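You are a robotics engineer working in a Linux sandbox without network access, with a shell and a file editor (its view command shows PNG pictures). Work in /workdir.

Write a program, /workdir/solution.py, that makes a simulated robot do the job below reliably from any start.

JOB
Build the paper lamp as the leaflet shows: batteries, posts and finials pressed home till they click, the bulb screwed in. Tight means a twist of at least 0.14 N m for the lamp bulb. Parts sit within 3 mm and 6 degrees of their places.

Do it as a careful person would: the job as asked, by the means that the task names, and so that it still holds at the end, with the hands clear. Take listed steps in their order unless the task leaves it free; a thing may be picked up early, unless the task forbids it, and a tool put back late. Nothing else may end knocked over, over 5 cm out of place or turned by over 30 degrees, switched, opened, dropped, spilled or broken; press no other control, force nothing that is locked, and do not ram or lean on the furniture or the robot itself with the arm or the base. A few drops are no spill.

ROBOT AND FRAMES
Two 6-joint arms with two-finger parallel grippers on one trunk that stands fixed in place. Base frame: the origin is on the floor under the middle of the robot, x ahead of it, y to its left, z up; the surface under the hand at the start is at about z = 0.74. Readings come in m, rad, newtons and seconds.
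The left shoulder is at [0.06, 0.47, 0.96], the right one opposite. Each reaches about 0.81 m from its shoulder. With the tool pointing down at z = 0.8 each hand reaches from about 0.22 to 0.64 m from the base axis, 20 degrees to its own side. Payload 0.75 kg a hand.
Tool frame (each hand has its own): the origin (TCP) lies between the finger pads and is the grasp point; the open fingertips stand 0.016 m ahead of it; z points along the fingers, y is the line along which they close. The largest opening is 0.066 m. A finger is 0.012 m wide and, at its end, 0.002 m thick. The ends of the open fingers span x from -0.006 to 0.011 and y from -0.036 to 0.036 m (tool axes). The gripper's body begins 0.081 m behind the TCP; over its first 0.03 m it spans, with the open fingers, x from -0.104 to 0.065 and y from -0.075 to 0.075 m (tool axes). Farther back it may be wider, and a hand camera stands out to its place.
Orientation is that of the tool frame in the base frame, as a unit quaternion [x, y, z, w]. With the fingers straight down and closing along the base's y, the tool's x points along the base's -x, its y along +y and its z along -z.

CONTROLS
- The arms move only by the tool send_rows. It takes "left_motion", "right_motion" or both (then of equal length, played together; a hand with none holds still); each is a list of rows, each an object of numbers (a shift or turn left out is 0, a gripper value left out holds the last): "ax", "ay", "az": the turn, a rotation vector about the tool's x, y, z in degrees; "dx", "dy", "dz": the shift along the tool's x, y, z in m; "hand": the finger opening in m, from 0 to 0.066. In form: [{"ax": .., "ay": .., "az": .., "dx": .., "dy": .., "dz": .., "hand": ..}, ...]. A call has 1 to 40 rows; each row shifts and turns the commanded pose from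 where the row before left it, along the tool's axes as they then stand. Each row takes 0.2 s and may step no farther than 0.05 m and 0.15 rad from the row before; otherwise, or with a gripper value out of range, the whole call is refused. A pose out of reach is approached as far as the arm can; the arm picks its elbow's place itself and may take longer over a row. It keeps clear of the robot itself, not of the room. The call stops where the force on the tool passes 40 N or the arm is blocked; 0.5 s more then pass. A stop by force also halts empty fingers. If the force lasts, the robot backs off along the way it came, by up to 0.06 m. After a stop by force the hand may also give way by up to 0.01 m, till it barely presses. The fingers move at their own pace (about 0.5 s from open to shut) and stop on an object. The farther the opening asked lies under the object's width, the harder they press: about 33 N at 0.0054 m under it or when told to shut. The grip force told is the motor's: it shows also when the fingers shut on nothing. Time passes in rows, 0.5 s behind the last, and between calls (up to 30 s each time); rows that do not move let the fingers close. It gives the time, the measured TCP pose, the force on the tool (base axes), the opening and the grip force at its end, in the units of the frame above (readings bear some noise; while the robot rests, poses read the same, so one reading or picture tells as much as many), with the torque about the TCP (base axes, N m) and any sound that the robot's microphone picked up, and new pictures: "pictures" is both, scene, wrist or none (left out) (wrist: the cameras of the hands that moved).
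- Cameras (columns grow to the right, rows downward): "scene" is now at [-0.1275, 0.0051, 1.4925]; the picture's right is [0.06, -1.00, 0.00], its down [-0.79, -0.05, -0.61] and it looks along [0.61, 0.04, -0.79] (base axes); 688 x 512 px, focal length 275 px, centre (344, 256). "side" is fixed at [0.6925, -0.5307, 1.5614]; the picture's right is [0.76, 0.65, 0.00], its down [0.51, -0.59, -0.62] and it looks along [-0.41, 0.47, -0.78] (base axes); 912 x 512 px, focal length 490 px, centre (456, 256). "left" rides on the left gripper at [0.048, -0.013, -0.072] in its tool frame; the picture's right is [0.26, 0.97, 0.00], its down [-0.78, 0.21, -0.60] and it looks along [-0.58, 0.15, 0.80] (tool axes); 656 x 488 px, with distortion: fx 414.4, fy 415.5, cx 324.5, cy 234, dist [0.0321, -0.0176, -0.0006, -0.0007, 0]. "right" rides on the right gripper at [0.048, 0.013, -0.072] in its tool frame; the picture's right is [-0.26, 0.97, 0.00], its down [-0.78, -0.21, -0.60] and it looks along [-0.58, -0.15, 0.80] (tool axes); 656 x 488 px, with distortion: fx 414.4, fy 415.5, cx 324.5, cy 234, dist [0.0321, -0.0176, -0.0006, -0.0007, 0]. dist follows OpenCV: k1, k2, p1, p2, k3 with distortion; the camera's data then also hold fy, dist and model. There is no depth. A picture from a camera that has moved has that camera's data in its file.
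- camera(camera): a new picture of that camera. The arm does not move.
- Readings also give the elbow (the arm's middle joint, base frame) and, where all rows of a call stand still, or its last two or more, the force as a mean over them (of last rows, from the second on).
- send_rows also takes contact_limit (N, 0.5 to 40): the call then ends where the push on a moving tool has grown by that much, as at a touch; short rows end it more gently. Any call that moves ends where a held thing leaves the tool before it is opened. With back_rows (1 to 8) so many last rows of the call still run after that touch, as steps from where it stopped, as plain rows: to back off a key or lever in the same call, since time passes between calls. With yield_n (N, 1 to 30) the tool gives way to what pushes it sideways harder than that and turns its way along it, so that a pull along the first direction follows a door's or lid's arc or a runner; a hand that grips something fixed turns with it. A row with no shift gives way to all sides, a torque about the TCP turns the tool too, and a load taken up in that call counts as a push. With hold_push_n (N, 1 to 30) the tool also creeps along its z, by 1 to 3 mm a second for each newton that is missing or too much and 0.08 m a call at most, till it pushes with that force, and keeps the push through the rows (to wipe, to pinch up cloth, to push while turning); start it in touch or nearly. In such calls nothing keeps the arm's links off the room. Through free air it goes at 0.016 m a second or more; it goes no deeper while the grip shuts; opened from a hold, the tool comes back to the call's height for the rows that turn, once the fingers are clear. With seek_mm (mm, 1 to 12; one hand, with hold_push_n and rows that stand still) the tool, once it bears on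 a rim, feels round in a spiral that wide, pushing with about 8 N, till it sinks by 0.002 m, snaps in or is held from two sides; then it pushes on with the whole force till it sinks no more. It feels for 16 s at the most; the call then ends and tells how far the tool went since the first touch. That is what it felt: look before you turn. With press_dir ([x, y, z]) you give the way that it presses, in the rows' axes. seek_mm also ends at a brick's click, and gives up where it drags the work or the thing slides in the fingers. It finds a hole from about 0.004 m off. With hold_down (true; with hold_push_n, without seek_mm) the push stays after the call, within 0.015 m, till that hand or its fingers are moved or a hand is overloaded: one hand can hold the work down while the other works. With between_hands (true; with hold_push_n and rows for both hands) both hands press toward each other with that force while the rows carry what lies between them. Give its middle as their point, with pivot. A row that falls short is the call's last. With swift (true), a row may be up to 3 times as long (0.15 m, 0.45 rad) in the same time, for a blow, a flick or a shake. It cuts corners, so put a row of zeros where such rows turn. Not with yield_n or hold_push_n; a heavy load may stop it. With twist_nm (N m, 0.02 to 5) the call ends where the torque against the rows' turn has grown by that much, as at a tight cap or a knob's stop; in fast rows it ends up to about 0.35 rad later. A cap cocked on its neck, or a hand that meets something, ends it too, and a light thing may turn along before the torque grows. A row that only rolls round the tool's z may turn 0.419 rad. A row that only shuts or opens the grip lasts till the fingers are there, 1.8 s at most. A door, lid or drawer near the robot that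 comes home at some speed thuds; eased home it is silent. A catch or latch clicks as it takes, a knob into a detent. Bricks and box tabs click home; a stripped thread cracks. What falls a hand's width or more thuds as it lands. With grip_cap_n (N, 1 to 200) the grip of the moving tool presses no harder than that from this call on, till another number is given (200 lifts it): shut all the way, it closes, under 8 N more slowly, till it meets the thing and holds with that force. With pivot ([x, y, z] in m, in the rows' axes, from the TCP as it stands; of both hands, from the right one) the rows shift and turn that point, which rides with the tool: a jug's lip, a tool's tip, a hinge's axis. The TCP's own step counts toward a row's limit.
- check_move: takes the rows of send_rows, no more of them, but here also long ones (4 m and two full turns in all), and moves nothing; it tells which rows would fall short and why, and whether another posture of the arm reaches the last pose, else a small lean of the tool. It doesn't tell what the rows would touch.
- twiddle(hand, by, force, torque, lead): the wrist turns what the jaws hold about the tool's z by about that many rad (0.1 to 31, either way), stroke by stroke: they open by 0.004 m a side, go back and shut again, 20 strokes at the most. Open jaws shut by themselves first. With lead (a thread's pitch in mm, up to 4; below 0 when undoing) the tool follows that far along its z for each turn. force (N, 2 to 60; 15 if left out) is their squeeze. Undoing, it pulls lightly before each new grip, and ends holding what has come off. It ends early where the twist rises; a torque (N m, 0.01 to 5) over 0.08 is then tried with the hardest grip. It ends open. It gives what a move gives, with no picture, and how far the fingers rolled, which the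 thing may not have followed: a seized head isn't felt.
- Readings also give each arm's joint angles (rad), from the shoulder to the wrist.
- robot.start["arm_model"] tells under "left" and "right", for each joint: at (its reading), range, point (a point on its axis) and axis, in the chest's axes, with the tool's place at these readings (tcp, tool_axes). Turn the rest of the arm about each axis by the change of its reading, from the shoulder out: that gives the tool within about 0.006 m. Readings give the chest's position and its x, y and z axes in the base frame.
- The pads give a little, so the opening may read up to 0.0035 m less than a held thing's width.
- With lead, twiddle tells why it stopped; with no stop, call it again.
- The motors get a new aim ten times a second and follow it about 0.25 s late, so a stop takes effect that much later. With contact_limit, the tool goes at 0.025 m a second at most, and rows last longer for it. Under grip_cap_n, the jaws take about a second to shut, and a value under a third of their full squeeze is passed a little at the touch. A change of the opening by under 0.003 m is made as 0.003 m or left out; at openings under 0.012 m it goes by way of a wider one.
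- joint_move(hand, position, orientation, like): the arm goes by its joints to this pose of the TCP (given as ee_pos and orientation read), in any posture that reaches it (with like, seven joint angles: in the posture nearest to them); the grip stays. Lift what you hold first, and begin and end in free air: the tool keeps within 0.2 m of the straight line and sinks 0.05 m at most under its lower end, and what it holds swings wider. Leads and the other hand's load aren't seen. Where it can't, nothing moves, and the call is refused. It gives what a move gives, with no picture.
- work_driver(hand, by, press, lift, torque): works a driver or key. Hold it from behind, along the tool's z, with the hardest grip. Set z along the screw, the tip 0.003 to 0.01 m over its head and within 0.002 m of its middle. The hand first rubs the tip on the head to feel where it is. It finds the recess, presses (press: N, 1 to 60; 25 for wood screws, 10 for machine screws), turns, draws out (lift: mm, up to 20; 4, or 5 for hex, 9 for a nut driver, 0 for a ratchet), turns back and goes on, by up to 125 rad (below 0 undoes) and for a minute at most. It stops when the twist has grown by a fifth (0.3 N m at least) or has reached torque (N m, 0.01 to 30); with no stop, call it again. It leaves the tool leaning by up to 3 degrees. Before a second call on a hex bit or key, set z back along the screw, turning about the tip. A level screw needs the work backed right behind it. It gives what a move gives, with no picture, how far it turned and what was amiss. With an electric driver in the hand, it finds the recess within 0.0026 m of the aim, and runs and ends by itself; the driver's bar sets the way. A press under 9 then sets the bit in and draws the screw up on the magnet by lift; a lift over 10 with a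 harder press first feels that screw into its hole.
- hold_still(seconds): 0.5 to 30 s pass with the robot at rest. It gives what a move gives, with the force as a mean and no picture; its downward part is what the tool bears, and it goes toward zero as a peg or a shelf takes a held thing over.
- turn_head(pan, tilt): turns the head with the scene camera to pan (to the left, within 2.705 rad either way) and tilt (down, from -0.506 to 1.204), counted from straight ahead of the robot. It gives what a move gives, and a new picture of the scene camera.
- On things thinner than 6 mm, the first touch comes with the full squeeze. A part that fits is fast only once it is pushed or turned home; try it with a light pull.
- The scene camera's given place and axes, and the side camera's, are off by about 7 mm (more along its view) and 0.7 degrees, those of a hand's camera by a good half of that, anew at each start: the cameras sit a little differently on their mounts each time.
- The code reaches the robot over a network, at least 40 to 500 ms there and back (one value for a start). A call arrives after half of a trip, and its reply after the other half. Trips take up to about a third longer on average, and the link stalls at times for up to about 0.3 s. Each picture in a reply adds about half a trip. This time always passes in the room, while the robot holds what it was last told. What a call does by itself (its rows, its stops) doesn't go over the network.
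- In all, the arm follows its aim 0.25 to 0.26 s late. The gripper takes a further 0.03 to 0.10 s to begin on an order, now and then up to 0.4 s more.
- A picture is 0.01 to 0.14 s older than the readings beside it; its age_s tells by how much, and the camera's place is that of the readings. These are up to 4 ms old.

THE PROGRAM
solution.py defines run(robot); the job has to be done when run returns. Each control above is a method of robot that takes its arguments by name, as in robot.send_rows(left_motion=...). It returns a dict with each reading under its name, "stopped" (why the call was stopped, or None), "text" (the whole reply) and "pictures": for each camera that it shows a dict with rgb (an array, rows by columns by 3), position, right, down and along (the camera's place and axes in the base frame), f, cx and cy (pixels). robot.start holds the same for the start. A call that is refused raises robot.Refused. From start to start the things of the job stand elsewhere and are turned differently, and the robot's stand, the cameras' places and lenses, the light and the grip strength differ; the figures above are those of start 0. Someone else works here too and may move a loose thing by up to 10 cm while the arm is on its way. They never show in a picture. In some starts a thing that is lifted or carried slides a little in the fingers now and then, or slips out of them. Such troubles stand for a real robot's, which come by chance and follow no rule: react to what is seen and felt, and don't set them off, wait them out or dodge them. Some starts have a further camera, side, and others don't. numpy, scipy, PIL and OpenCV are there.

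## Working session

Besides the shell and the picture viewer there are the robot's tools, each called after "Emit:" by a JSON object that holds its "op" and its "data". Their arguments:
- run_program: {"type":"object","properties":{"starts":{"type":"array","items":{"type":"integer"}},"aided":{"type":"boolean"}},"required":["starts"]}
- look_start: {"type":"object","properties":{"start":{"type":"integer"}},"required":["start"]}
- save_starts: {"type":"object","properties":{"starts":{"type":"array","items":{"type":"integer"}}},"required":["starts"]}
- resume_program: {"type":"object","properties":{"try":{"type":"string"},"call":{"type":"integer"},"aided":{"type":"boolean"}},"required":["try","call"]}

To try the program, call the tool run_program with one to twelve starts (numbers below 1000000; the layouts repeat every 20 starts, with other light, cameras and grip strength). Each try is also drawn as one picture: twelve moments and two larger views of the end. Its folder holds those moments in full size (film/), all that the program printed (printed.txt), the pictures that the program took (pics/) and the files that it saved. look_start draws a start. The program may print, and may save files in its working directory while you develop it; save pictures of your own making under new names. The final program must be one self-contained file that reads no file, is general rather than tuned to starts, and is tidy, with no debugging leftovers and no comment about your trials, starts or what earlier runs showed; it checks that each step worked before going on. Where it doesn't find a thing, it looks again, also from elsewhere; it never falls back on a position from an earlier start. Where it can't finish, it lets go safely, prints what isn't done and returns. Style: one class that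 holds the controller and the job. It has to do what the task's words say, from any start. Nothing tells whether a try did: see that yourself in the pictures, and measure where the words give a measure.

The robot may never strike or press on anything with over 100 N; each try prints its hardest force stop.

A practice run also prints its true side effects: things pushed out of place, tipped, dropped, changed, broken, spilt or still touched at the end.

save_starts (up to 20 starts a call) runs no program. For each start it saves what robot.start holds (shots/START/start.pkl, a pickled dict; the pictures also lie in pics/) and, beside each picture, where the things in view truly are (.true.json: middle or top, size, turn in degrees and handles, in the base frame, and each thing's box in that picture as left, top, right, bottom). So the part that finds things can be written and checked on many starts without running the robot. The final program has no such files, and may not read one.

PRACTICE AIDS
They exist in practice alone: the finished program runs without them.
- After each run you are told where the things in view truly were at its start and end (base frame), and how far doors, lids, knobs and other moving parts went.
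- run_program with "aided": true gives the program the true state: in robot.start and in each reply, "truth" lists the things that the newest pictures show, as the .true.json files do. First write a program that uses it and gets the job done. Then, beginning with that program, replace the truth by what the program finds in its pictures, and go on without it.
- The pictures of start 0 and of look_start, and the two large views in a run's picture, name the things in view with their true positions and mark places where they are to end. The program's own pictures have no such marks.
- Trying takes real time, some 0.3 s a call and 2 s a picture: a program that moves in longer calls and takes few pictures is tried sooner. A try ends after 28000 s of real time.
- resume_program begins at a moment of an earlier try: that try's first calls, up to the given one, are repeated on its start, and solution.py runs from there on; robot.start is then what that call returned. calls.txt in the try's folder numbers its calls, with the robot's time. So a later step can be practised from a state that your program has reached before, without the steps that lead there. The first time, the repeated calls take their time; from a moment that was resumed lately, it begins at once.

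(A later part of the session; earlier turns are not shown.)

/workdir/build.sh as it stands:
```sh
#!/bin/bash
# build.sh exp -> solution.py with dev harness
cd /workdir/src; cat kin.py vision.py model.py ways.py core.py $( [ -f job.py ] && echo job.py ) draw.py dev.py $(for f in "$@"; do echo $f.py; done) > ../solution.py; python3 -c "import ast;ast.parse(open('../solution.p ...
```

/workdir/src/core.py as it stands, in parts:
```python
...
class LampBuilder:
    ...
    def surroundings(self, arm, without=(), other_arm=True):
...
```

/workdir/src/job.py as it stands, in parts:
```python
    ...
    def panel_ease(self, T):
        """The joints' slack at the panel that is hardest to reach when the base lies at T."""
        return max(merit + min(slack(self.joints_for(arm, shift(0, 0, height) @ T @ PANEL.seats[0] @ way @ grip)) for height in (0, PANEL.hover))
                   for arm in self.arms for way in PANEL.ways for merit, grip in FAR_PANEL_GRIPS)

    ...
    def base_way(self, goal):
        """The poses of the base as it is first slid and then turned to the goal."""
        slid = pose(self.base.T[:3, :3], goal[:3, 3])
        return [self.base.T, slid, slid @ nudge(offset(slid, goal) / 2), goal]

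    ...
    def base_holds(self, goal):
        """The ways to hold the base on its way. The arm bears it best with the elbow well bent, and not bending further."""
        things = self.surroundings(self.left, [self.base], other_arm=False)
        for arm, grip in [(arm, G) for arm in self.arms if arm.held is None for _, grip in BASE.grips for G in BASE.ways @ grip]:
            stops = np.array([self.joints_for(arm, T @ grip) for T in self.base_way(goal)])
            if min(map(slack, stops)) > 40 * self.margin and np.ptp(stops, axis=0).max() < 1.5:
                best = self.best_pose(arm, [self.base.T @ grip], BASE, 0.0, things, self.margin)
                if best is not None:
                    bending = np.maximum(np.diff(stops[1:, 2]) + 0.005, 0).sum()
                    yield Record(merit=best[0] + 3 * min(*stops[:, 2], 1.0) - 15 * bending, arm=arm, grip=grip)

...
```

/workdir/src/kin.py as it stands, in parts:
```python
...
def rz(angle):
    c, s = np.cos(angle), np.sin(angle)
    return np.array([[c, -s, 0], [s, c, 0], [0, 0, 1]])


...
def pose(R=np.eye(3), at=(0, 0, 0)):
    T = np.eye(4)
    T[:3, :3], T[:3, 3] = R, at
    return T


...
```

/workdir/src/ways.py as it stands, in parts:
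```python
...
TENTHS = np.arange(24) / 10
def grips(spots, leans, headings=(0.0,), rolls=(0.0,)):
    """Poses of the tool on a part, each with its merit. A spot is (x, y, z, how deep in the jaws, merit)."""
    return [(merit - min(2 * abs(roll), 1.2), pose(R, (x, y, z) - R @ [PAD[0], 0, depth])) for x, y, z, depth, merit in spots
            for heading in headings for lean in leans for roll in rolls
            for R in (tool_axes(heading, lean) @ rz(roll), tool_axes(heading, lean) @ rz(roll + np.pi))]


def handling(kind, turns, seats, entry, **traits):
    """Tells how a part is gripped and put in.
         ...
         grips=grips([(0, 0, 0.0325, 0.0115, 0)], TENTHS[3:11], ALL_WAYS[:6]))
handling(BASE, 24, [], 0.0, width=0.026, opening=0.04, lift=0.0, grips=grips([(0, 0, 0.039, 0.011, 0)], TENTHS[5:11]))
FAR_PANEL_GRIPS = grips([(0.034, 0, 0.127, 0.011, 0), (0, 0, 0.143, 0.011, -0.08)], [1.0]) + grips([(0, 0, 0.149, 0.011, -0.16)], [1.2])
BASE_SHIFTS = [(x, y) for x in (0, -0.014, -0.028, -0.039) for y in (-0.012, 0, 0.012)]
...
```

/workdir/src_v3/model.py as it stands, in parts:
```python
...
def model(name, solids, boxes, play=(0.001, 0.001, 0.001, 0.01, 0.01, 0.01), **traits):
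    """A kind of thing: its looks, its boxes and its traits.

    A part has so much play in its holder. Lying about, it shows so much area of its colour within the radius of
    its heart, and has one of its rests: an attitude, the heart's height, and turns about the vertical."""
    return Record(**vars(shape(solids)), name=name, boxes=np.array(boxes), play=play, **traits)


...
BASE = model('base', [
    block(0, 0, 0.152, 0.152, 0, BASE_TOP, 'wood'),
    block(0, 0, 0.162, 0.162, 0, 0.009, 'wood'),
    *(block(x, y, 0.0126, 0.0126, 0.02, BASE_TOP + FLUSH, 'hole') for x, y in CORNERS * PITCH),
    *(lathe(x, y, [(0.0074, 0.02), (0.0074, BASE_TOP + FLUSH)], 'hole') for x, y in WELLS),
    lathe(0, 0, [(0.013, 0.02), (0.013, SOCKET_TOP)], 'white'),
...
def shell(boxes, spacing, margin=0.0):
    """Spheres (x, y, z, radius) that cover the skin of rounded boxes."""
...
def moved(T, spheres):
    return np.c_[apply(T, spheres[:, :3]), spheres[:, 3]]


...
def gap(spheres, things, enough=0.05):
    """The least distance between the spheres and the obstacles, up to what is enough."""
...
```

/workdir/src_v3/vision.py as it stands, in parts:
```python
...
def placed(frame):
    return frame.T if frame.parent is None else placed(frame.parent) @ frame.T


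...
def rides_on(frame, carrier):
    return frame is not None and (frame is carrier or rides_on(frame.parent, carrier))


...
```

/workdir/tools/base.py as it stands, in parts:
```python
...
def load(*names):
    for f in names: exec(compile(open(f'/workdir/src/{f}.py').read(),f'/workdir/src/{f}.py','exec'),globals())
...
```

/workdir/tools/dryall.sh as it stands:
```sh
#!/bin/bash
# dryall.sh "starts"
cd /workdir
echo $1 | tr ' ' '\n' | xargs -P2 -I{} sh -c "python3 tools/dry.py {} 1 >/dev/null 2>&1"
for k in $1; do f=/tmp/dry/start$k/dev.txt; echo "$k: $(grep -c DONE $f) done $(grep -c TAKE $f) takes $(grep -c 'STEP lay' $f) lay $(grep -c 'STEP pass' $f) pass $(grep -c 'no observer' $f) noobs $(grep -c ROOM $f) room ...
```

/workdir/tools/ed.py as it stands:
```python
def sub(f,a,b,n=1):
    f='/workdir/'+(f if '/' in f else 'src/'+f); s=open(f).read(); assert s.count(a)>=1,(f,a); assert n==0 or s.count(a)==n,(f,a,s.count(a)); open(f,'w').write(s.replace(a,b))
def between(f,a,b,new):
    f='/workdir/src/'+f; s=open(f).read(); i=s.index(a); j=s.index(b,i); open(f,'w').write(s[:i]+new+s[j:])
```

```bash
cd /workdir && cat > /tmp/e.py <<'EOF'
exec(open('/workdir/tools/ed.py').read())
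sub('ways.py',"handling(BASE, 24, [], 0.0, width=0.026, opening=0.04, lift=0.0, grips=grips([(0, 0, 0.039, 0.011, 0)], TENTHS[5:11]))",
"# The base is gripped across the flats of its ten-sided socket.\nhandling(BASE, 10, [], 0.0, width=0.026, opening=0.04, grips=grips([(0, 0, 0.039, 0.011, 0)], TENTHS[4:12], [np.pi / 10]))")
EOF
python3 /tmp/e.py; grep -n "BASE\b.*lift\|\.lift" src/job.py | head -20; ./build.sh exp13;  for k in 3 10 14 17; do python3 tools/dry.py $k 1 >/dev/null 2>&1; echo == $k; grep -E "ROOM|HOLD|SETBACK|Error" /tmp/dry/start$k/dev.txt | cut -c1-230; done; for r in 019_start137/state_47 019_start157/state_47 019_start177/state_47 017_start101/state_62 ; do STATE=$r.pkl python3 tools/dry.py 17 1 >/dev/null 2>&1;  grep -E "ROOM|HOLD|Error|base is" /tmp/dry/start17/dev.txt | cut -c1-230; done; ls runs/019_start1[57]7/state_4* runs/019_start1[57]7/state_5*
```

```text
40:            best = self.best_pose(arm, [T @ G for G in turned], jaws_for(kind, grip), kind.lift, things, 0.8 * self.margin)
312:        height = next((height for height in np.arange(part.model.lift, 0.2, 0.01) if gap(moved(shift(0, 0, height), skin), things) > 0.003
313:                       or height > part.model.hover + 0.01), part.model.lift)
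328:        self.travel(arm, self.joints_for(arm, shift(0, 0, part.model.lift) @ rest @ inverse(part.T)))
611:        self.lift(plan.hold.arm)
633:            return self.lift(hold.arm)
== 3
[4 6] ROOM [0.    0.012 0.   ] [0.   0.   0.46] 0.274
[4 6] HOLD left [ 0.3319 -0.4568 -0.8253] [ 0.74  0.97  1.    0.21  0.59 -0.34] [ 0.72  0.94  1.07  0.23  0.56 -0.38] [ 0.77  0.93  1.08 -0.07  0.53  0.11] [ 0.82  0.95  1.04 -0.34  0.6   0.56]
== 10
[4 5] ROOM [-0.014  0.012  0.   ] [0.    0.    0.276] 0.3817
[4 5] HOLD left [ 0.537  -0.1745 -0.8253] [ 0.81  0.87  1.22 -0.52  0.57 -2.28] [ 0.81  0.81  1.34 -0.57  0.52 -2.21] [ 0.84  0.84  1.28 -0.63  0.63 -2.03] [ 0.86  0.87  1.21 -0.66  0.74 -1.89]
== 14
[4 6] ROOM [0. 0. 0.] [0.    0.    0.368] 0.3648
[4 6] HOLD left [ 0.537  -0.1745 -0.8253] [ 0.81  0.87  1.22 -0.52  0.57 -2.28] [ 0.81  0.87  1.22 -0.52  0.57 -2.28] [ 0.84  0.91  1.13 -0.6   0.72 -2.04] [ 0.87  0.97  1.   -0.63  0.88 -1.88]
== 17
[60 152] ROOM [-0.028  0.012  0.   ] [0.   0.   0.46] 0.2066
[60 152] SETBACK the base is out of reach
[71 183] ROOM [-0.014   0.012   0.0001] [0.   0.   0.46] 0.1741
[71 183] HOLD left [ 0.3787 -0.5212 -0.7648] [ 0.69  1.09  0.8   0.26  0.58 -0.49] [ 0.69  1.    0.98  0.31  0.49 -0.55] [ 0.75  0.99  1.01 -0.07  0.43  0.01] [ 0.8   1.01  0.97 -0.43  0.51  0.54]
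[68 168] ROOM [-0.014   0.012   0.0001] [0.   0.   0.46] 0.1756
[68 168] HOLD left [ 0.3787 -0.5212 -0.7648] [ 0.69  1.09  0.8   0.26  0.58 -0.49] [ 0.69  1.    0.98  0.31  0.49 -0.55] [ 0.75  0.99  1.01 -0.07  0.43  0.01] [ 0.8   1.01  0.97 -0.43  0.51  0.55]
[70 179] ROOM [-0.014   0.012   0.0001] [0.   0.   0.46] 0.1744
[70 179] HOLD right [ 0.6822  0.2217 -0.6967] [ 0.83  1.09  0.85 -0.68  0.58  0.97] [ 0.86  1.09  0.85 -0.71  0.59  1.02] [ 0.81  1.03  0.98 -0.49  0.39  0.65] [ 0.74  1.01  1.02  0.07  0.31 -0.08]
runs/019_start157/state_47.pkl
runs/019_start157/state_56.pkl
runs/019_start177/state_47.pkl
runs/019_start177/state_58.pkl
```

```bash
cd /workdir && sed -i 's/if min(map(slack, stops)) > 40 \* self.margin/if min(map(slack, stops)) > 24 * self.margin/' src/job.py && ./build.sh exp13 && cat tools/load.py && ls runs/019_start157/state_* && cat > /tmp/t.py <<'EOF'
import sys; sys.argv=['x','019_start157','184']
exec(open('/workdir/tools/load.py').read())
built = [part for part in b.parts if rides_on(part, b.base)]
things, skin = b.surroundings(b.left, built + b.fixtures[:1], other_arm=False), shell(BASE.boxes, 0.012)
print([(p.model.name,placed(p)[:3,3].round(3)) for p in b.parts if p.loose])
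for (x,y) in BASE_SHIFTS:
    print(x,y,[f'{b.panel_ease(G):.2f}/{min(gap(moved(T, skin), things) for T in b.base_way(G)[1:])*1e3:.0f}' for t in np.arange(0,7)*0.092 for G in [pose(rz(t),(x,y,0))]])
EOF
python3 /tmp/t.py
```

```text
# exec this, then b=state('015_start101/state_82.pkl')
import os,sys
os.makedirs('/tmp/st',exist_ok=True); os.chdir('/tmp/st')
exec(compile(open('/workdir/solution.py').read(),'/workdir/solution.py','exec'))
def state(p): return Dev.restore(Record(Refused=ValueError),'/workdir/runs/'+p)
runs/019_start157/state_111.pkl
runs/019_start157/state_123.pkl
runs/019_start157/state_132.pkl
runs/019_start157/state_144.pkl
runs/019_start157/state_173.pkl
runs/019_start157/state_47.pkl
runs/019_start157/state_56.pkl
runs/019_start157/state_65.pkl
runs/019_start157/state_77.pklTraceback (most recent call last):
  File "/tmp/t.py", line 3, in <module>
    built = [part for part in b.parts if rides_on(part, b.base)]
                              ^
NameError: name 'b' is not defined
```

```bash
cd /workdir && sed -i "s#^built = #b=state('019_start157/state_173.pkl')\nfor p in b.parts:\n    if p.model is BULB: p.T=shift(0,0,0.5)\nbuilt = #" /tmp/t.py && python3 /tmp/t.py
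```

```text
[('finial', array([-0.067, -0.206,  0.009])), ('finial', array([-0.067, -0.239,  0.   ])), ('finial', array([-0.003, -0.359,  0.   ])), ('roof', array([ 0.031, -0.153,  0.   ])), ('bulb', array([0. , 0. , 0.5])), ('finial', array([ 0.075, -0.402,  0.   ]))]
0 -0.012 ['-0.40/5', '-0.40/5', '-0.40/5', '-0.40/5', '-0.40/2', '-0.20/-1', '0.07/-3']
0 0 ['-0.40/17', '-0.40/17', '-0.40/17', '-0.40/17', '-0.40/14', '-0.05/7', '0.09/3']
0 0.012 ['-0.40/29', '-0.40/29', '-0.40/28', '-0.40/23', '-0.40/18', '0.05/15', '0.10/11']
-0.014 -0.012 ['-0.40/5', '-0.40/5', '-0.40/5', '-0.40/5', '-0.40/5', '0.06/5', '0.05/-1']
-0.014 0 ['-0.40/17', '-0.40/17', '-0.40/17', '-0.40/17', '-0.12/17', '0.14/14', '0.07/9']
-0.014 0.012 ['-0.40/29', '-0.40/29', '-0.40/29', '-0.40/28', '-0.00/24', '0.18/24', '0.10/18']
-0.028 -0.012 ['-0.40/7', '-0.40/7', '-0.40/7', '-0.40/7', '0.01/7', '0.15/7', '0.09/3']
-0.028 0 ['-0.40/19', '-0.40/19', '-0.40/19', '-0.29/16', '0.10/18', '0.17/12', '0.18/6']
-0.028 0.012 ['-0.40/31', '-0.40/27', '-0.40/20', '-0.09/14', '0.16/11', '0.18/15', '0.20/12']
-0.039 -0.012 ['-0.40/9', '-0.40/9', '-0.40/9', '-0.12/9', '0.15/4', '0.14/-0', '0.16/-7']
-0.039 0 ['-0.40/20', '-0.40/15', '-0.40/9', '-0.00/8', '0.18/8', '0.16/4', '0.17/-2']
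-0.039 0.012 ['-0.40/20', '-0.40/16', '-0.40/9', '0.09/3', '0.20/4', '0.22/6', '0.17/3']
```

```bash
cd /workdir && tail -qn1 runs/017_*/dev.txt; free -m; df -h /workdir | tail -1; du -sh runs; ./build.sh full && tools/dryall.sh "17 12 5 9"
```

```text
[849 1641] cpu 207.9 real 4140 MB 276
[907 1482] cpu 220.5 real 3765 MB 294
[1265 1982] cpu 286 real 4815 MB 190
[820 1616] cpu 204.2 real 3925 MB 262
[900 1719] cpu 251.9 real 4239 MB 300
[920 1566] cpu 264.8 real 3931 MB 300
[1031 1851] cpu 246.2 real 4477 MB 238
[1103 1788] cpu 307.9 real 4572 MB 253
[617 995] cpu 151.6 real 2634 MB 193
[1282 1922] cpu 304 real 5038 MB 308
               total        used        free      shared  buff/cache   available
Mem:            3984         384        3428          13         428        3600
Swap:              0           0           0
/dev/vda        252G  6.8G   75G   9% /
5.2G	runs
17: 17 done 19 takes 2 lay 2 pass 0 noobs 1 room |   | [503 1259] pics 331 cpu 97.54
12: 17 done 18 takes 1 lay 2 pass 0 noobs 1 room |   | [437 1141] pics 302 cpu 89.98
5: 17 done 19 takes 2 lay 1 pass 0 noobs 1 room |   | [437 1131] pics 307 cpu 81.4
9: 17 done 18 takes 1 lay 1 pass 0 noobs 1 room |   | [428 1119] pics 296 cpu 70.42
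```

Emit:
{"op": "run_program", "data": {"starts": [140,145,147,148,149,151,153,158,197,174,172]}}

```text
start 140: the program ran to its end; ended at 1396 s after 839 calls; force stops 1, the hardest at 40 N; side effects: none; picture: runs/020_start140/film.png
truly, at the start (base frame, m): paper panel middle [0.33, -0.148, 0.816], turned 0.0 degrees; paper panel middle [0.33, -0.208, 0.816], turned 0.0 degrees; paper panel middle [0.33, -0.268, 0.816], turned 0.0 degrees; paper panel middle [0.33, -0.328, 0.816], turned 0.0 degrees; top frame middle [0.49, 0.22, 0.767], turned -90.0 degrees; lamp roof middle [0.5, -0.19, 0.771], turned -90.0 degrees; lamp battery middle [0.3, 0.079, 0.756], turned -19.0 degrees; lamp battery middle [0.344, -0.008, 0.756], turned -82.0 degrees; lamp bulb middle [0.352, -0.09, 0.765], turned 142.0 degrees; corner post middle [0.335, 0.15, 0.837], turned -90.0 degrees; brass finial middle [0.443, -0.284, 0.759], turned 18.0 degrees; corner post middle [0.335, 0.215, 0.837], turned -90.0 degrees; brass finial middle [0.578, -0.193, 0.759], turned 75.0 degrees; corner post middle [0.335, 0.28, 0.837], turned -90.0 degrees; brass finial middle [0.411, -0.154, 0.759], turned -73.0 degrees; corner post middle [0.335, 0.345, 0.837], turned -90.0 degrees
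truly, at the end (base frame, m): paper panel middle [0.47, 0.058, 0.846], turned 16.0 degrees; paper panel middle [0.543, 0.017, 0.846], turned -75.0 degrees; paper panel middle [0.429, -0.016, 0.846], turned -75.0 degrees; paper panel middle [0.502, -0.058, 0.846], turned -165.0 degrees; top frame middle [0.487, 0.001, 0.92], turned -74.0 degrees; lamp roof middle [0.487, 0.001, 0.941], turned -163.0 degrees; lamp battery middle [0.528, -0.007, 0.784], turned -151.0 degrees; lamp battery middle [0.518, 0.028, 0.784], turned -154.0 degrees; lamp bulb middle [0.486, 0.001, 0.814], turned 178.0 degrees; corner post middle [0.56, -0.041, 0.85], turned -164.0 degrees; brass finial middle [0.56, -0.041, 0.937], turned -55.0 degrees; corner post middle [0.413, 0.043, 0.85], turned -165.0 degrees; brass finial middle [0.444, -0.073, 0.937], turned 134.0 degrees; corner post middle [0.444, -0.073, 0.85], turned 16.0 degrees; brass finial middle [0.413, 0.043, 0.937], turned -180.0 degrees; corner post middle [0.528, 0.074, 0.85], turned 16.0 degrees
Setback: the finial lies another way round than it seemed.
The lamp is built.

start 145: the program ran to its end; ended at 1634 s after 978 calls; force stops 1, the hardest at 40 N; side effects: none; picture: runs/020_start145/film.png
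truly, at the start (base frame, m): paper panel middle [0.33, -0.148, 0.816], turned 0.0 degrees; paper panel middle [0.33, -0.208, 0.816], turned 0.0 degrees; paper panel middle [0.33, -0.268, 0.816], turned 0.0 degrees; paper panel middle [0.33, -0.328, 0.816], turned 0.0 degrees; top frame middle [0.49, 0.22, 0.767], turned -90.0 degrees; lamp roof middle [0.514, -0.232, 0.771], turned 25.0 degrees; lamp battery middle [0.312, 0.049, 0.756], turned 10.0 degrees; lamp battery middle [0.321, 0.111, 0.756], turned -48.0 degrees; lamp bulb middle [0.335, -0.06, 0.784], turned -90.0 degrees; corner post middle [0.335, 0.15, 0.837], turned -90.0 degrees; brass finial middle [0.497, -0.116, 0.759], turned -91.0 degrees; corner post middle [0.335, 0.215, 0.837], turned -90.0 degrees; brass finial middle [0.479, -0.378, 0.759], turned -119.0 degrees; corner post middle [0.335, 0.28, 0.837], turned -90.0 degrees; brass finial middle [0.49, -0.329, 0.759], turned -22.0 degrees; corner post middle [0.335, 0.345, 0.837], turned -90.0 degrees
truly, at the end (base frame, m): paper panel middle [0.471, 0.061, 0.846], turned 15.0 degrees; paper panel middle [0.543, 0.018, 0.846], turned -75.0 degrees; paper panel middle [0.427, -0.014, 0.846], turned -75.0 degrees; paper panel middle [0.501, -0.055, 0.846], turned -165.0 degrees; top frame middle [0.484, 0.003, 0.92], turned -75.0 degrees; lamp roof middle [0.484, 0.002, 0.941], turned 15.0 degrees; lamp battery middle [0.527, -0.005, 0.784], turned -118.0 degrees; lamp battery middle [0.518, 0.029, 0.784], turned 151.0 degrees; lamp bulb middle [0.485, 0.002, 0.814], turned -45.0 degrees; corner post middle [0.559, -0.04, 0.85], turned -165.0 degrees; brass finial middle [0.412, 0.045, 0.937], turned -137.0 degrees; corner post middle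 [0.412, 0.045, 0.85], turned -165.0 degrees; brass finial middle [0.528, 0.076, 0.937], turned -133.0 degrees; corner post middle [0.443, -0.071, 0.85], turned 15.0 degrees; brass finial middle [0.559, -0.04, 0.937], turned 68.0 degrees; corner post middle [0.528, 0.076, 0.85], turned 14.0 degrees
Setback: the battery slipped out of the jaws.
Setback: no finial is within reach.
The lamp is built.

start 147: the program ran to its end; ended at 1370 s after 802 calls; force stops 0; side effects: none; picture: runs/020_start147/film.png
truly, at the start (base frame, m): paper panel middle [0.28, -0.148, 0.816], turned 0.0 degrees; paper panel middle [0.28, -0.208, 0.816], turned 0.0 degrees; paper panel middle [0.28, -0.268, 0.816], turned 0.0 degrees; paper panel middle [0.28, -0.328, 0.816], turned 0.0 degrees; top frame middle [0.44, 0.22, 0.767], turned -90.0 degrees; lamp roof middle [0.473, -0.168, 0.771], turned -171.0 degrees; lamp battery middle [0.259, -0.04, 0.756], turned -41.0 degrees; lamp battery middle [0.234, 0.034, 0.756], turned 67.0 degrees; lamp bulb middle [0.337, -0.056, 0.765], turned -14.0 degrees; corner post middle [0.285, 0.15, 0.837], turned -90.0 degrees; brass finial middle [0.417, -0.27, 0.759], turned 103.0 degrees; corner post middle [0.285, 0.215, 0.837], turned -90.0 degrees; brass finial middle [0.374, -0.361, 0.759], turned 158.0 degrees; corner post middle [0.285, 0.28, 0.837], turned -90.0 degrees; brass finial middle [0.305, -0.118, 0.759], turned 164.0 degrees; corner post middle [0.285, 0.345, 0.837], turned -90.0 degrees
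truly, at the end (base frame, m): paper panel middle [0.497, -0.003, 0.846], turned 90.0 degrees; paper panel middle [0.438, -0.062, 0.846], turned 179.0 degrees; paper panel middle [0.378, -0.001, 0.846], turned -91.0 degrees; paper panel middle [0.438, 0.058, 0.846], turned 179.0 degrees; top frame middle [0.437, -0.003, 0.92], turned -1.0 degrees; lamp roof middle [0.438, -0.002, 0.941], turned 179.0 degrees; lamp battery middle [0.476, 0.015, 0.784], turned 125.0 degrees; lamp battery middle [0.476, -0.021, 0.784], turned -96.0 degrees; lamp bulb middle [0.438, -0.002, 0.814], turned -70.0 degrees; corner post middle [0.497, -0.063, 0.85], turned -90.0 degrees; brass finial middle [0.498, 0.057, 0.937], turned 57.0 degrees; corner post middle [0.378, 0.058, 0.85], turned 90.0 degrees; brass finial middle [0.497, -0.063, 0.937], turned -54.0 degrees; corner post middle [0.498, 0.057, 0.85], turned 0.0 degrees; brass finial middle [0.378, 0.058, 0.937], turned -48.0 degrees; corner post middle [0.377, -0.062, 0.85], turned 0.0 degrees
Setback: the panel is not where it was.
The lamp is built.

start 148: the program ran to its end; ended at 1494 s after 823 calls; force stops 1, the hardest at 40 N; side effects: none; picture: runs/020_start148/film.png
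truly, at the start (base frame, m): paper panel middle [0.33, -0.148, 0.816], turned 0.0 degrees; paper panel middle [0.33, -0.208, 0.816], turned 0.0 degrees; paper panel middle [0.33, -0.268, 0.816], turned 0.0 degrees; paper panel middle [0.33, -0.328, 0.816], turned 0.0 degrees; top frame middle [0.49, 0.22, 0.767], turned -90.0 degrees; lamp roof middle [0.5, -0.19, 0.771], turned -90.0 degrees; lamp battery middle [0.307, -0.007, 0.756], turned 5.0 degrees; lamp battery middle [0.466, -0.108, 0.756], turned 79.0 degrees; lamp bulb middle [0.358, -0.101, 0.765], turned -24.0 degrees; corner post middle [0.335, 0.15, 0.837], turned -90.0 degrees; brass finial middle [0.419, -0.29, 0.759], turned -3.0 degrees; corner post middle [0.335, 0.215, 0.837], turned -90.0 degrees; brass finial middle [0.574, -0.139, 0.759], turned -106.0 degrees; corner post middle [0.335, 0.28, 0.837], turned -90.0 degrees; brass finial middle [0.495, -0.316, 0.759], turned -69.0 degrees; corner post middle [0.335, 0.345, 0.837], turned -90.0 degrees
truly, at the end (base frame, m): paper panel middle [0.545, -0.012, 0.846], turned 74.0 degrees; paper panel middle [0.33, -0.207, 0.816], turned 0.0 degrees; paper panel middle [0.461, -0.017, 0.823], turned -140.0 degrees; paper panel middle [0.505, 0.063, 0.846], turned -16.0 degrees; top frame middle [0.49, 0.219, 0.767], turned -90.0 degrees; lamp roof middle [0.5, -0.191, 0.771], turned -90.0 degrees; lamp battery middle [0.529, 0.012, 0.784], turned 151.0 degrees; lamp battery middle [0.519, -0.023, 0.784], turned -151.0 degrees; lamp bulb middle [0.488, 0.005, 0.814], turned -24.0 degrees; corner post middle [0.529, -0.069, 0.85], turned -106.0 degrees; brass finial middle [0.419, -0.29, 0.759], turned -3.0 degrees; corner post middle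 [0.446, 0.079, 0.85], turned 75.0 degrees; brass finial middle [0.574, -0.14, 0.759], turned -106.0 degrees; corner post middle [0.413, -0.036, 0.85], turned 74.0 degrees; brass finial middle [0.495, -0.317, 0.759], turned -69.0 degrees; corner post middle [0.562, 0.046, 0.85], turned 74.0 degrees
Setback: a panel is not in sight.
Setback: a panel is not in sight.
Setback: a panel is not in sight.
Setback: a panel is not in sight.
Setback: a panel is not in sight.
Setback: a panel is not in sight.
Setback: a panel is not in sight.
Setback: a panel is not in sight.
Setback: a panel is not in sight.
Setback: a panel is not in sight.
Setback: a panel is not in sight.
Setback: a panel is not in sight.
Setback: a panel is not in sight.
Setback: panel 3 could not be put in.
Not put in: 2 x panel, 1 x frame, 4 x finial, 1 x roof.

start 149: the program ran to its end; ended at 894 s after 499 calls; force stops 2, the hardest at 51 N; side effects: none; picture: runs/020_start149/film.png
truly, at the start (base frame, m): paper panel middle [0.33, -0.148, 0.816], turned 0.0 degrees; paper panel middle [0.33, -0.208, 0.816], turned 0.0 degrees; paper panel middle [0.33, -0.268, 0.816], turned 0.0 degrees; paper panel middle [0.33, -0.328, 0.816], turned 0.0 degrees; top frame middle [0.49, 0.22, 0.767], turned -90.0 degrees; lamp roof middle [0.464, -0.208, 0.771], turned 98.0 degrees; lamp battery middle [0.285, -0.04, 0.756], turned 60.0 degrees; lamp battery middle [0.382, -0.041, 0.756], turned 4.0 degrees; lamp bulb middle [0.347, -0.12, 0.765], turned -78.0 degrees; corner post middle [0.335, 0.15, 0.837], turned -90.0 degrees; brass finial middle [0.475, -0.317, 0.759], turned 11.0 degrees; corner post middle [0.335, 0.215, 0.837], turned -90.0 degrees; brass finial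 middle [0.582, -0.294, 0.759], turned 131.0 degrees; corner post middle [0.335, 0.28, 0.837], turned -90.0 degrees; brass finial middle [0.422, -0.343, 0.759], turned 117.0 degrees; corner post middle [0.335, 0.345, 0.837], turned -90.0 degrees
truly, at the end (base frame, m): paper panel middle [0.33, -0.146, 0.816], turned 0.0 degrees; paper panel middle [0.308, -0.21, 0.816], turned 0.0 degrees; paper panel middle [0.33, -0.266, 0.816], turned 0.0 degrees; paper panel middle [0.33, -0.326, 0.816], turned 0.0 degrees; top frame middle [0.49, 0.22, 0.767], turned -90.0 degrees; lamp roof middle [0.464, -0.208, 0.771], turned 98.0 degrees; lamp battery middle [0.518, 0.033, 0.784], turned -97.0 degrees; lamp battery middle [0.527, -0.002, 0.784], turned -93.0 degrees; lamp bulb middle [0.486, 0.005, 0.814], turned 12.0 degrees; corner post middle [0.559, -0.037, 0.85], turned -164.0 degrees; brass finial middle [0.475, -0.317, 0.759], turned 11.0 degrees; corner post middle [0.412, 0.047, 0.85], turned -165.0 degrees; brass finial middle [0.582, -0.294, 0.759], turned 131.0 degrees; corner post middle [0.444, -0.068, 0.85], turned 16.0 degrees; brass finial middle [0.422, -0.343, 0.759], turned 117.0 degrees; corner post middle [0.528, 0.079, 0.849], turned 15.0 degrees
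Setback: a straight way is out of reach.
Setback: no way leads on with the panel.
Setback: no way leads on with the panel.
Setback: no way leads on with the panel.
Setback: no way leads on with the panel.
Setback: no way leads on with the panel.
Setback: no way leads on with the panel.
Setback: no way leads on with the panel.
Setback: no way leads on with the panel.
Setback: no way leads on with the panel.
Setback: no way leads on with the panel.
Setback: no way leads on with the panel.
Setback: no way leads on with the panel.
Setback: panel 1 could not be put in.
Not put in: 4 x panel, 1 x frame, 4 x finial, 1 x roof.

start 151: the program ran to its end; ended at 976 s after 529 calls; force stops 1, the hardest at 40 N; side effects: none; picture: runs/020_start151/film.png
truly, at the start (base frame, m): paper panel middle [0.33, -0.148, 0.816], turned 0.0 degrees; paper panel middle [0.33, -0.208, 0.816], turned 0.0 degrees; paper panel middle [0.33, -0.268, 0.816], turned 0.0 degrees; paper panel middle [0.33, -0.328, 0.816], turned 0.0 degrees; top frame middle [0.49, 0.22, 0.767], turned -90.0 degrees; lamp roof middle [0.495, -0.261, 0.771], turned -93.0 degrees; lamp battery middle [0.306, -0.036, 0.756], turned 14.0 degrees; lamp battery middle [0.308, 0.084, 0.756], turned 7.0 degrees; lamp bulb middle [0.358, -0.102, 0.769], turned 128.0 degrees; corner post middle [0.335, 0.15, 0.837], turned -90.0 degrees; brass finial middle [0.355, -0.243, 0.759], turned 104.0 degrees; corner post middle [0.335, 0.215, 0.837], turned -90.0 degrees; brass finial middle [0.448, -0.351, 0.759], turned -56.0 degrees; corner post middle [0.335, 0.28, 0.837], turned -90.0 degrees; brass finial middle [0.408, -0.189, 0.759], turned 29.0 degrees; corner post middle [0.335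, 0.345, 0.837], turned -90.0 degrees
truly, at the end (base frame, m): paper panel middle [0.33, -0.146, 0.816], turned 0.0 degrees; paper panel middle [0.393, -0.15, 0.803], turned -4.0 degrees; paper panel middle [0.33, -0.266, 0.816], turned 0.0 degrees; paper panel middle [0.33, -0.326, 0.816], turned 0.0 degrees; top frame middle [0.49, 0.22, 0.767], turned -90.0 degrees; lamp roof middle [0.495, -0.261, 0.771], turned -93.0 degrees; lamp battery middle [0.527, -0.003, 0.784], turned -164.0 degrees; lamp battery middle [0.518, 0.031, 0.784], turned 94.0 degrees; lamp bulb middle [0.486, 0.004, 0.814], turned -157.0 degrees; corner post middle [0.56, -0.038, 0.85], turned -166.0 degrees; brass finial middle [0.355, -0.243, 0.759], turned 104.0 degrees; corner post middle [0.413, 0.047, 0.85], turned -165.0 degrees; brass finial middle [0.448, -0.351, 0.759], turned -56.0 degrees; corner post middle [0.444, -0.069, 0.85], turned 15.0 degrees; brass finial middle [0.408, -0.189, 0.759], turned 29.0 degrees; corner post middle [0.529, 0.078, 0.85], turned 15.0 degrees
Setback: the jaws missed the panel.
Setback: the right arm was stopped.
Setback: the jaws missed the panel.
Setback: a panel is not in sight.
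Setback: a panel is not in sight.
Setback: a panel is not in sight.
Setback: a panel is not in sight.
Setback: a panel is not in sight.
Setback: a panel is not in sight.
Setback: a panel is not in sight.
Setback: a panel is not in sight.
Setback: a panel is not in sight.
Setback: a panel is not in sight.
Setback: panel 1 could not be put in.
Not put in: 4 x panel, 1 x frame, 4 x finial, 1 x roof.

start 153: the program ran to its end; ended at 1881 s after 1251 calls; force stops 0; side effects: none; picture: runs/020_start153/film.png
truly, at the start (base frame, m): paper panel middle [0.33, -0.148, 0.816], turned 0.0 degrees; paper panel middle [0.33, -0.208, 0.816], turned 0.0 degrees; paper panel middle [0.33, -0.268, 0.816], turned 0.0 degrees; paper panel middle [0.33, -0.328, 0.816], turned 0.0 degrees; top frame middle [0.49, 0.22, 0.767], turned -90.0 degrees; lamp roof middle [0.5, -0.19, 0.771], turned -90.0 degrees; lamp battery middle [0.304, 0.046, 0.756], turned 75.0 degrees; lamp battery middle [0.327, -0.013, 0.756], turned 26.0 degrees; lamp bulb middle [0.382, -0.092, 0.765], turned -23.0 degrees; corner post middle [0.335, 0.15, 0.837], turned -90.0 degrees; brass finial middle [0.463, -0.347, 0.759], turned 159.0 degrees; corner post middle [0.335, 0.215, 0.837], turned -90.0 degrees; brass finial middle [0.381, -0.395, 0.759], turned 107.0 degrees; corner post middle [0.335, 0.28, 0.837], turned -90.0 degrees; brass finial middle [0.535, -0.27, 0.759], turned -147.0 degrees; corner post middle [0.335, 0.345, 0.837], turned -90.0 degrees
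truly, at the end (base frame, m): paper panel middle [0.55, 0.0, 0.846], turned 74.0 degrees; paper panel middle [0.434, 0.032, 0.846], turned -106.0 degrees; paper panel middle [0.476, -0.042, 0.846], turned 165.0 degrees; paper panel middle [0.509, 0.074, 0.846], turned -16.0 degrees; top frame middle [0.493, 0.017, 0.92], turned -106.0 degrees; lamp roof middle [0.494, 0.017, 0.941], turned -16.0 degrees; lamp battery middle [0.524, -0.012, 0.784], turned -93.0 degrees; lamp battery middle [0.534, 0.023, 0.784], turned -89.0 degrees; lamp bulb middle [0.492, 0.016, 0.814], turned 124.0 degrees; corner post middle [0.534, -0.058, 0.85], turned -106.0 degrees; brass finial middle [0.566, 0.057, 0.937], turned 98.0 degrees; corner post middle [0.45, 0.09, 0.85], turned 75.0 degrees; brass finial middle [0.45, 0.09, 0.937], turned 58.0 degrees; corner post middle [0.418, -0.026, 0.85], turned 76.0 degrees; brass finial middle [0.534, -0.058, 0.937], turned -87.0 degrees; corner post middle [0.566, 0.057, 0.85], turned 74.0 degrees
Setback: the bulb is not where it was.
Setback: the finial does not go in.
The lamp is built.

start 158: the program ran to its end; ended at 1035 s after 513 calls; force stops 0; side effects: none; picture: runs/020_start158/film.png
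truly, at the start (base frame, m): paper panel middle [0.33, -0.148, 0.816], turned 0.0 degrees; paper panel middle [0.33, -0.208, 0.816], turned 0.0 degrees; paper panel middle [0.33, -0.268, 0.816], turned 0.0 degrees; paper panel middle [0.33, -0.328, 0.816], turned 0.0 degrees; top frame middle [0.49, 0.22, 0.767], turned -90.0 degrees; lamp roof middle [0.5, -0.19, 0.771], turned -90.0 degrees; lamp battery middle [0.285, -0.031, 0.756], turned 59.0 degrees; lamp battery middle [0.3, 0.109, 0.756], turned -87.0 degrees; lamp bulb middle [0.355, 0.092, 0.765], turned 115.0 degrees; corner post middle [0.335, 0.15, 0.837], turned -90.0 degrees; brass finial middle [0.405, -0.303, 0.759], turned -70.0 degrees; corner post middle [0.335, 0.215, 0.837], turned -90.0 degrees; brass finial middle [0.542, -0.267, 0.759], turned 123.0 degrees; corner post middle [0.335, 0.28, 0.837], turned -90.0 degrees; brass finial middle [0.5, -0.28, 0.759], turned 137.0 degrees; corner post middle [0.335, 0.345, 0.837], turned -90.0 degrees
truly, at the end (base frame, m): paper panel middle [0.33, -0.146, 0.816], turned 0.0 degrees; paper panel middle [0.33, -0.206, 0.816], turned 0.0 degrees; paper panel middle [0.33, -0.267, 0.816], turned 0.0 degrees; paper panel middle [0.33, -0.326, 0.816], turned 0.0 degrees; top frame middle [0.49, 0.22, 0.767], turned -90.0 degrees; lamp roof middle [0.5, -0.19, 0.771], turned -90.0 degrees; lamp battery middle [0.572, -0.003, 0.784], turned -124.0 degrees; lamp battery middle [0.548, -0.029, 0.784], turned -145.0 degrees; lamp bulb middle [0.532, 0.01, 0.814], turned 147.0 degrees; corner post middle [0.535, -0.075, 0.85], turned -133.0 degrees; brass finial middle [0.405, -0.303, 0.759], turned -70.0 degrees; corner post middle [0.335, 0.215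, 0.837], turned -90.0 degrees; brass finial middle [0.542, -0.267, 0.759], turned 123.0 degrees; corner post middle [0.335, 0.28, 0.837], turned -90.0 degrees; brass finial middle [0.5, -0.28, 0.759], turned 137.0 degrees; corner post middle [0.617, 0.013, 0.851], turned 45.0 degrees
Setback: the post slipped out of the jaws.
Setback: the base is not where it was.
Setback: the base is not where it was.
Setback: the base is not where it was.
Setback: the base is not where it was.
Setback: the base is not where it was.
Setback: no way leads on with the post.
Setback: no way leads on with the post.
Setback: no way leads on with the post.
Setback: no way leads on with the post.
Setback: no way leads on with the post.
Setback: no way leads on with the post.
Setback: no way leads on with the post.
Setback: post 2 could not be put in.
Not put in: 3 x post, 4 x panel, 1 x frame, 4 x finial, 1 x roof.

start 197: the program ran to its end; ended at 1883 s after 1136 calls; force stops 9, the hardest at 40 N; side effects: none; picture: runs/020_start197/film.png
truly, at the start (base frame, m): paper panel middle [0.43, -0.148, 0.816], turned 0.0 degrees; paper panel middle [0.43, -0.208, 0.816], turned 0.0 degrees; paper panel middle [0.43, -0.268, 0.816], turned 0.0 degrees; paper panel middle [0.43, -0.328, 0.816], turned 0.0 degrees; top frame middle [0.59, 0.22, 0.767], turned -90.0 degrees; lamp roof middle [0.621, -0.152, 0.771], turned -173.0 degrees; lamp battery middle [0.386, -0.029, 0.756], turned 70.0 degrees; lamp battery middle [0.493, -0.054, 0.756], turned -17.0 degrees; lamp bulb middle [0.476, -0.019, 0.765], turned -35.0 degrees; corner post middle [0.435, 0.15, 0.837], turned -90.0 degrees; brass finial middle [0.523, -0.239, 0.759], turned 159.0 degrees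; corner post middle [0.435, 0.215, 0.837], turned -90.0 degrees; brass finial middle [0.587, -0.358, 0.759], turned 51.0 degrees; corner post middle [0.435, 0.28, 0.837], turned -90.0 degrees; brass finial middle [0.521, -0.197, 0.759], turned 67.0 degrees; corner post middle [0.435, 0.345, 0.837], turned -90.0 degrees
truly, at the end (base frame, m): paper panel middle [0.615, 0.041, 0.846], turned 116.0 degrees; paper panel middle [0.535, 0.069, 0.846], turned 26.0 degrees; paper panel middle [0.587, -0.039, 0.846], turned 26.0 degrees; paper panel middle [0.507, -0.011, 0.846], turned -64.0 degrees; top frame middle [0.562, 0.015, 0.92], turned -64.0 degrees; lamp roof middle [0.563, 0.015, 0.941], turned -154.0 degrees; lamp battery middle [0.587, 0.048, 0.784], turned 130.0 degrees; lamp battery middle [0.603, 0.016, 0.784], turned -60.0 degrees; lamp bulb middle [0.561, 0.015, 0.814], turned 98.0 degrees; corner post middle [0.588, 0.095, 0.849], turned -154.0 degrees; brass finial middle [0.481, 0.043, 0.937], turned 112.0 degrees; corner post middle [0.481, 0.043, 0.85], turned -64.0 degrees; brass finial middle [0.589, 0.095, 0.937], turned 137.0 degrees; corner post middle [0.533, -0.065, 0.85], turned -64.0 degrees; brass finial middle [0.533, -0.065, 0.937], turned 110.0 degrees; corner post middle [0.641, -0.013, 0.85], turned -64.0 degrees
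Setback: the battery does not go in.
Setback: no battery is within reach.
Setback: no battery is within reach.
Setback: no battery is within reach.
Setback: no battery is within reach.
Setback: no battery is within reach.
Setback: the left arm fell short.
The lamp is built.

start 174: the program ran to its end; ended at 5567 s after 3162 calls; force stops 0; side effects: none; picture: runs/020_start174/film.png
truly, at the start (base frame, m): paper panel middle [0.38, -0.098, 0.816], turned 0.0 degrees; paper panel middle [0.38, -0.158, 0.816], turned 0.0 degrees; paper panel middle [0.38, -0.218, 0.816], turned 0.0 degrees; paper panel middle [0.38, -0.278, 0.816], turned 0.0 degrees; top frame middle [0.54, 0.27, 0.767], turned -90.0 degrees; lamp roof middle [0.577, -0.216, 0.771], turned 81.0 degrees; lamp battery middle [0.346, 0.149, 0.756], turned -56.0 degrees; lamp battery middle [0.412, 0.047, 0.756], turned -62.0 degrees; lamp bulb middle [0.35, -0.012, 0.765], turned 141.0 degrees; corner post middle [0.385, 0.2, 0.837], turned -90.0 degrees; brass finial middle [0.463, -0.266, 0.759], turned 112.0 degrees; corner post middle [0.385, 0.265, 0.837], turned -90.0 degrees; brass finial middle [0.48, -0.349, 0.759], turned 38.0 degrees; corner post middle [0.385, 0.33, 0.837], turned -90.0 degrees; brass finial middle [0.476, -0.192, 0.759], turned -17.0 degrees; corner post middle [0.385, 0.395, 0.837], turned -90.0 degrees
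truly, at the end (base frame, m): paper panel middle [0.588, 0.043, 0.846], turned -93.0 degrees; paper panel middle [0.532, 0.106, 0.846], turned 177.0 degrees; paper panel middle [0.525, -0.014, 0.846], turned -3.0 degrees; paper panel middle [0.467, 0.049, 0.846], turned -94.0 degrees; top frame middle [0.528, 0.046, 0.92], turned -93.0 degrees; lamp roof middle [0.577, -0.219, 0.771], turned 81.0 degrees; lamp battery middle [0.564, 0.026, 0.784], turned 98.0 degrees; lamp battery middle [0.567, 0.062, 0.784], turned 76.0 degrees; lamp bulb middle [0.528, 0.047, 0.814], turned 59.0 degrees; corner post middle [0.591, 0.103, 0.85], turned 175.0 degrees; brass finial middle [0.482, -0.171, 0.759], turned 110.0 degrees; corner post middle [0.464, -0.01, 0.85], turned 86.0 degrees; brass finial middle [0.591, 0.103, 0.937], turned 68.0 degrees; corner post middle [0.471, 0.11, 0.85], turned 87.0 degrees; brass finial middle [0.584, -0.017, 0.937], turned -51.0 degrees; corner post middle [0.584, -0.017, 0.85], turned -4.0 degrees
Setback: the bulb does not get tight.
Setback: the bulb does not get tight.
Setback: the bulb does not get tight.
Setback: the bulb does not get tight.
Setback: the bulb does not get tight.
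Setback: the bulb does not get tight.
Setback: the bulb does not get tight.
Setback: the bulb does not get tight.
Setback: a straight way is out of reach.
Setback: the post is not where it was.
Setback: no panel is within reach.
Setback: the panel is not where it was.
Setback: the finial is not where it was.
Setback: the finial lies another way round than it seemed.
Setback: the finial does not go in.
Setback: the finial does not go in.
Setback: the finial lies another way round than it seemed.
Setback: no finial is within reach.
Setback: no finial is within reach.
Setback: no finial is within reach.
Setback: no finial is within reach.
Setback: no finial is within reach.
Setback: no finial is within reach.
Setback: no finial is within reach.
Setback: no finial is within reach.
Setback: no finial is within reach.
Setback: no finial is within reach.
Setback: no finial is within reach.
Setback: no finial is within reach.
Setback: no finial is within reach.
Setback: finial 4 could not be put in.
Not put in: 1 x finial, 1 x roof.

start 172: the program ran to its end; ended at 1441 s after 918 calls; force stops 2, the hardest at 40 N; side effects: none; picture: runs/020_start172/film.png
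truly, at the start (base frame, m): paper panel middle [0.38, -0.148, 0.816], turned 0.0 degrees; paper panel middle [0.38, -0.208, 0.816], turned 0.0 degrees; paper panel middle [0.38, -0.268, 0.816], turned 0.0 degrees; paper panel middle [0.38, -0.328, 0.816], turned 0.0 degrees; top frame middle [0.54, 0.22, 0.767], turned -90.0 degrees; lamp roof middle [0.512, -0.212, 0.771], turned -87.0 degrees; lamp battery middle [0.369, -0.017, 0.756], turned -60.0 degrees; lamp battery middle [0.481, -0.105, 0.756], turned 62.0 degrees; lamp bulb middle [0.423, -0.028, 0.765], turned 55.0 degrees; corner post middle [0.385, 0.15, 0.837], turned -90.0 degrees; brass finial middle [0.484, -0.323, 0.759], turned -92.0 degrees; corner post middle [0.385, 0.215, 0.837], turned -90.0 degrees; brass finial middle [0.592, -0.384, 0.759], turned -166.0 degrees; corner post middle [0.385, 0.28, 0.837], turned -90.0 degrees; brass finial middle [0.4, -0.185, 0.759], turned 176.0 degrees; corner post middle [0.385, 0.345, 0.837], turned -90.0 degrees
truly, at the end (base frame, m): paper panel middle [0.508, 0.072, 0.846], turned 20.0 degrees; paper panel middle [0.55, -0.039, 0.846], turned 21.0 degrees; paper panel middle [0.585, 0.038, 0.846], turned -69.0 degrees; paper panel middle [0.473, -0.004, 0.846], turned -70.0 degrees; top frame middle [0.529, 0.017, 0.92], turned -69.0 degrees; lamp roof middle [0.512, -0.212, 0.771], turned -87.0 degrees; lamp battery middle [0.559, 0.047, 0.784], turned -141.0 degrees; lamp battery middle [0.571, 0.013, 0.784], turned -146.0 degrees; lamp bulb middle [0.529, 0.017, 0.814], turned 179.0 degrees; corner post middle [0.606, -0.019, 0.85], turned -161.0 degrees; brass finial middle [0.606, -0.019, 0.937], turned -147.0 degrees; corner post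 middle [0.494, -0.061, 0.85], turned 110.0 degrees; brass finial middle [0.564, 0.094, 0.937], turned -161.0 degrees; corner post middle [0.452, 0.052, 0.85], turned -160.0 degrees; brass finial middle [0.4, -0.185, 0.759], turned 176.0 degrees; corner post middle [0.564, 0.094, 0.85], turned 21.0 degrees
Setback: the panel is not where it was.
Setback: the finial is not where it was.
Setback: no finial is within reach.
Setback: no finial is within reach.
Setback: no finial is within reach.
Setback: no finial is within reach.
Setback: no finial is within reach.
Setback: no finial is within reach.
Setback: no finial is within reach.
Setback: no finial is within reach.
Setback: no finial is within reach.
Setback: no finial is within reach.
Setback: no finial is within reach.
Setback: no finial is within reach.
Setback: no finial is within reach.
Setback: finial 4 could not be put in.
Not put in: 1 x finial, 1 x roof.
```

```bash
cd /workdir; cp -r src src_v4; for k in 148 149 151 158; do echo == $k; grep -E "TAKE|STEP|SETBACK|DONE|ROOM|AGAIN|stopped|heard" runs/020_start$k/dev.txt | cut -c1-190 | uniq -f2 | tail -12; done
```

```text
== 148
[480 823] DONE post
[480 823] TAKE panel [-0.16   -0.1511 -0.0003] right z [ 0.8415  0.     -0.5403] at [0.    0.    0.127] put_in 2.838
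[490 848] STEP put_in right 1.187 0
[539 914] DONE panel
[539 914] TAKE panel [-0.16   -0.3305  0.0001] right z [-0.4794  0.     -0.8776] at [ 0.028 -0.     0.127] pass_over -0.1293
[549 940] STEP pass_over right -1.548 
[566 970] STEP put_in left 2.031 0
[603 1014] DONE panel
[603 1014] TAKE panel [-0.1601 -0.2707  0.    ] right z [-0.7833  0.     -0.6216] at [0.    0.    0.127] put_in 2.517
[613 1036] STEP put_in right 0.9952 0
[667 1132] SETBACK a panel is not in sight
[820 1477] SETBACK panel 3 could not be put in
== 149
[404 703] STEP put_in left 1.604 0
[426 736] REPLY send_rows heard: snap
[434 742] DONE post
[434 742] TAKE post [-0.155   0.2152  0.0011] left z [ 0.      0.7174 -0.6967] at [0.     0.0029 0.0472] put_in 4.144
[445 768] STEP put_in left 2.065 0
[464 798] REPLY send_rows heard: snap
[471 804] DONE post
[471 804] TAKE panel [-0.1604 -0.2103 -0.0006] right z [-0.1987  0.     -0.9801] at [ 0.028 -0.     0.127] pass_over -0.8147
[482 838] STEP pass_over right -2.281 
[488 852] SETBACK a straight way is out of reach
[488 852] SETBACK no way leads on with the panel
[488 852] SETBACK panel 1 could not be put in
== 151
[476 836] DONE post
[476 836] TAKE panel [-0.1598 -0.2106 -0.    ] right z [-0.1987  0.     -0.9801] at [ 0.028 -0.     0.127] pass_over -0.8799
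[487 874] STEP pass_over right -2.37 
[501 906] SETBACK the jaws missed the panel
[504 910] STEP pass_over right -2.322 
[505 915] REPLY send_rows stopped in row 15 (right hand): the force on the tool passed its limit at 40 N (the readings are from after the stop); the commanded pose is now the measured one
[505 915] SETBACK the right arm was stopped
[505 915] STEP pass_over right -2.245 
[521 957] SETBACK the jaws missed the panel
[526 963] REPLY send_rows heard: thud
[527 965] SETBACK a panel is not in sight
[527 965] SETBACK panel 1 could not be put in
== 158
[455 824] STEP put_in left 1.815 0
[460 836] SETBACK the base is not where it was
[464 855] STEP put_in left -2.572 0
[471 878] SETBACK the base is not where it was
[474 894] STEP put_in left -6.667 0
[481 918] SETBACK the base is not where it was
[485 939] STEP put_in left -10.45 0
[492 965] SETBACK the base is not where it was
[495 980] STEP put_in left -14.9 0
[501 999] SETBACK the base is not where it was
[503 1006] SETBACK no way leads on with the post
[503 1006] SETBACK post 2 could not be put in
```

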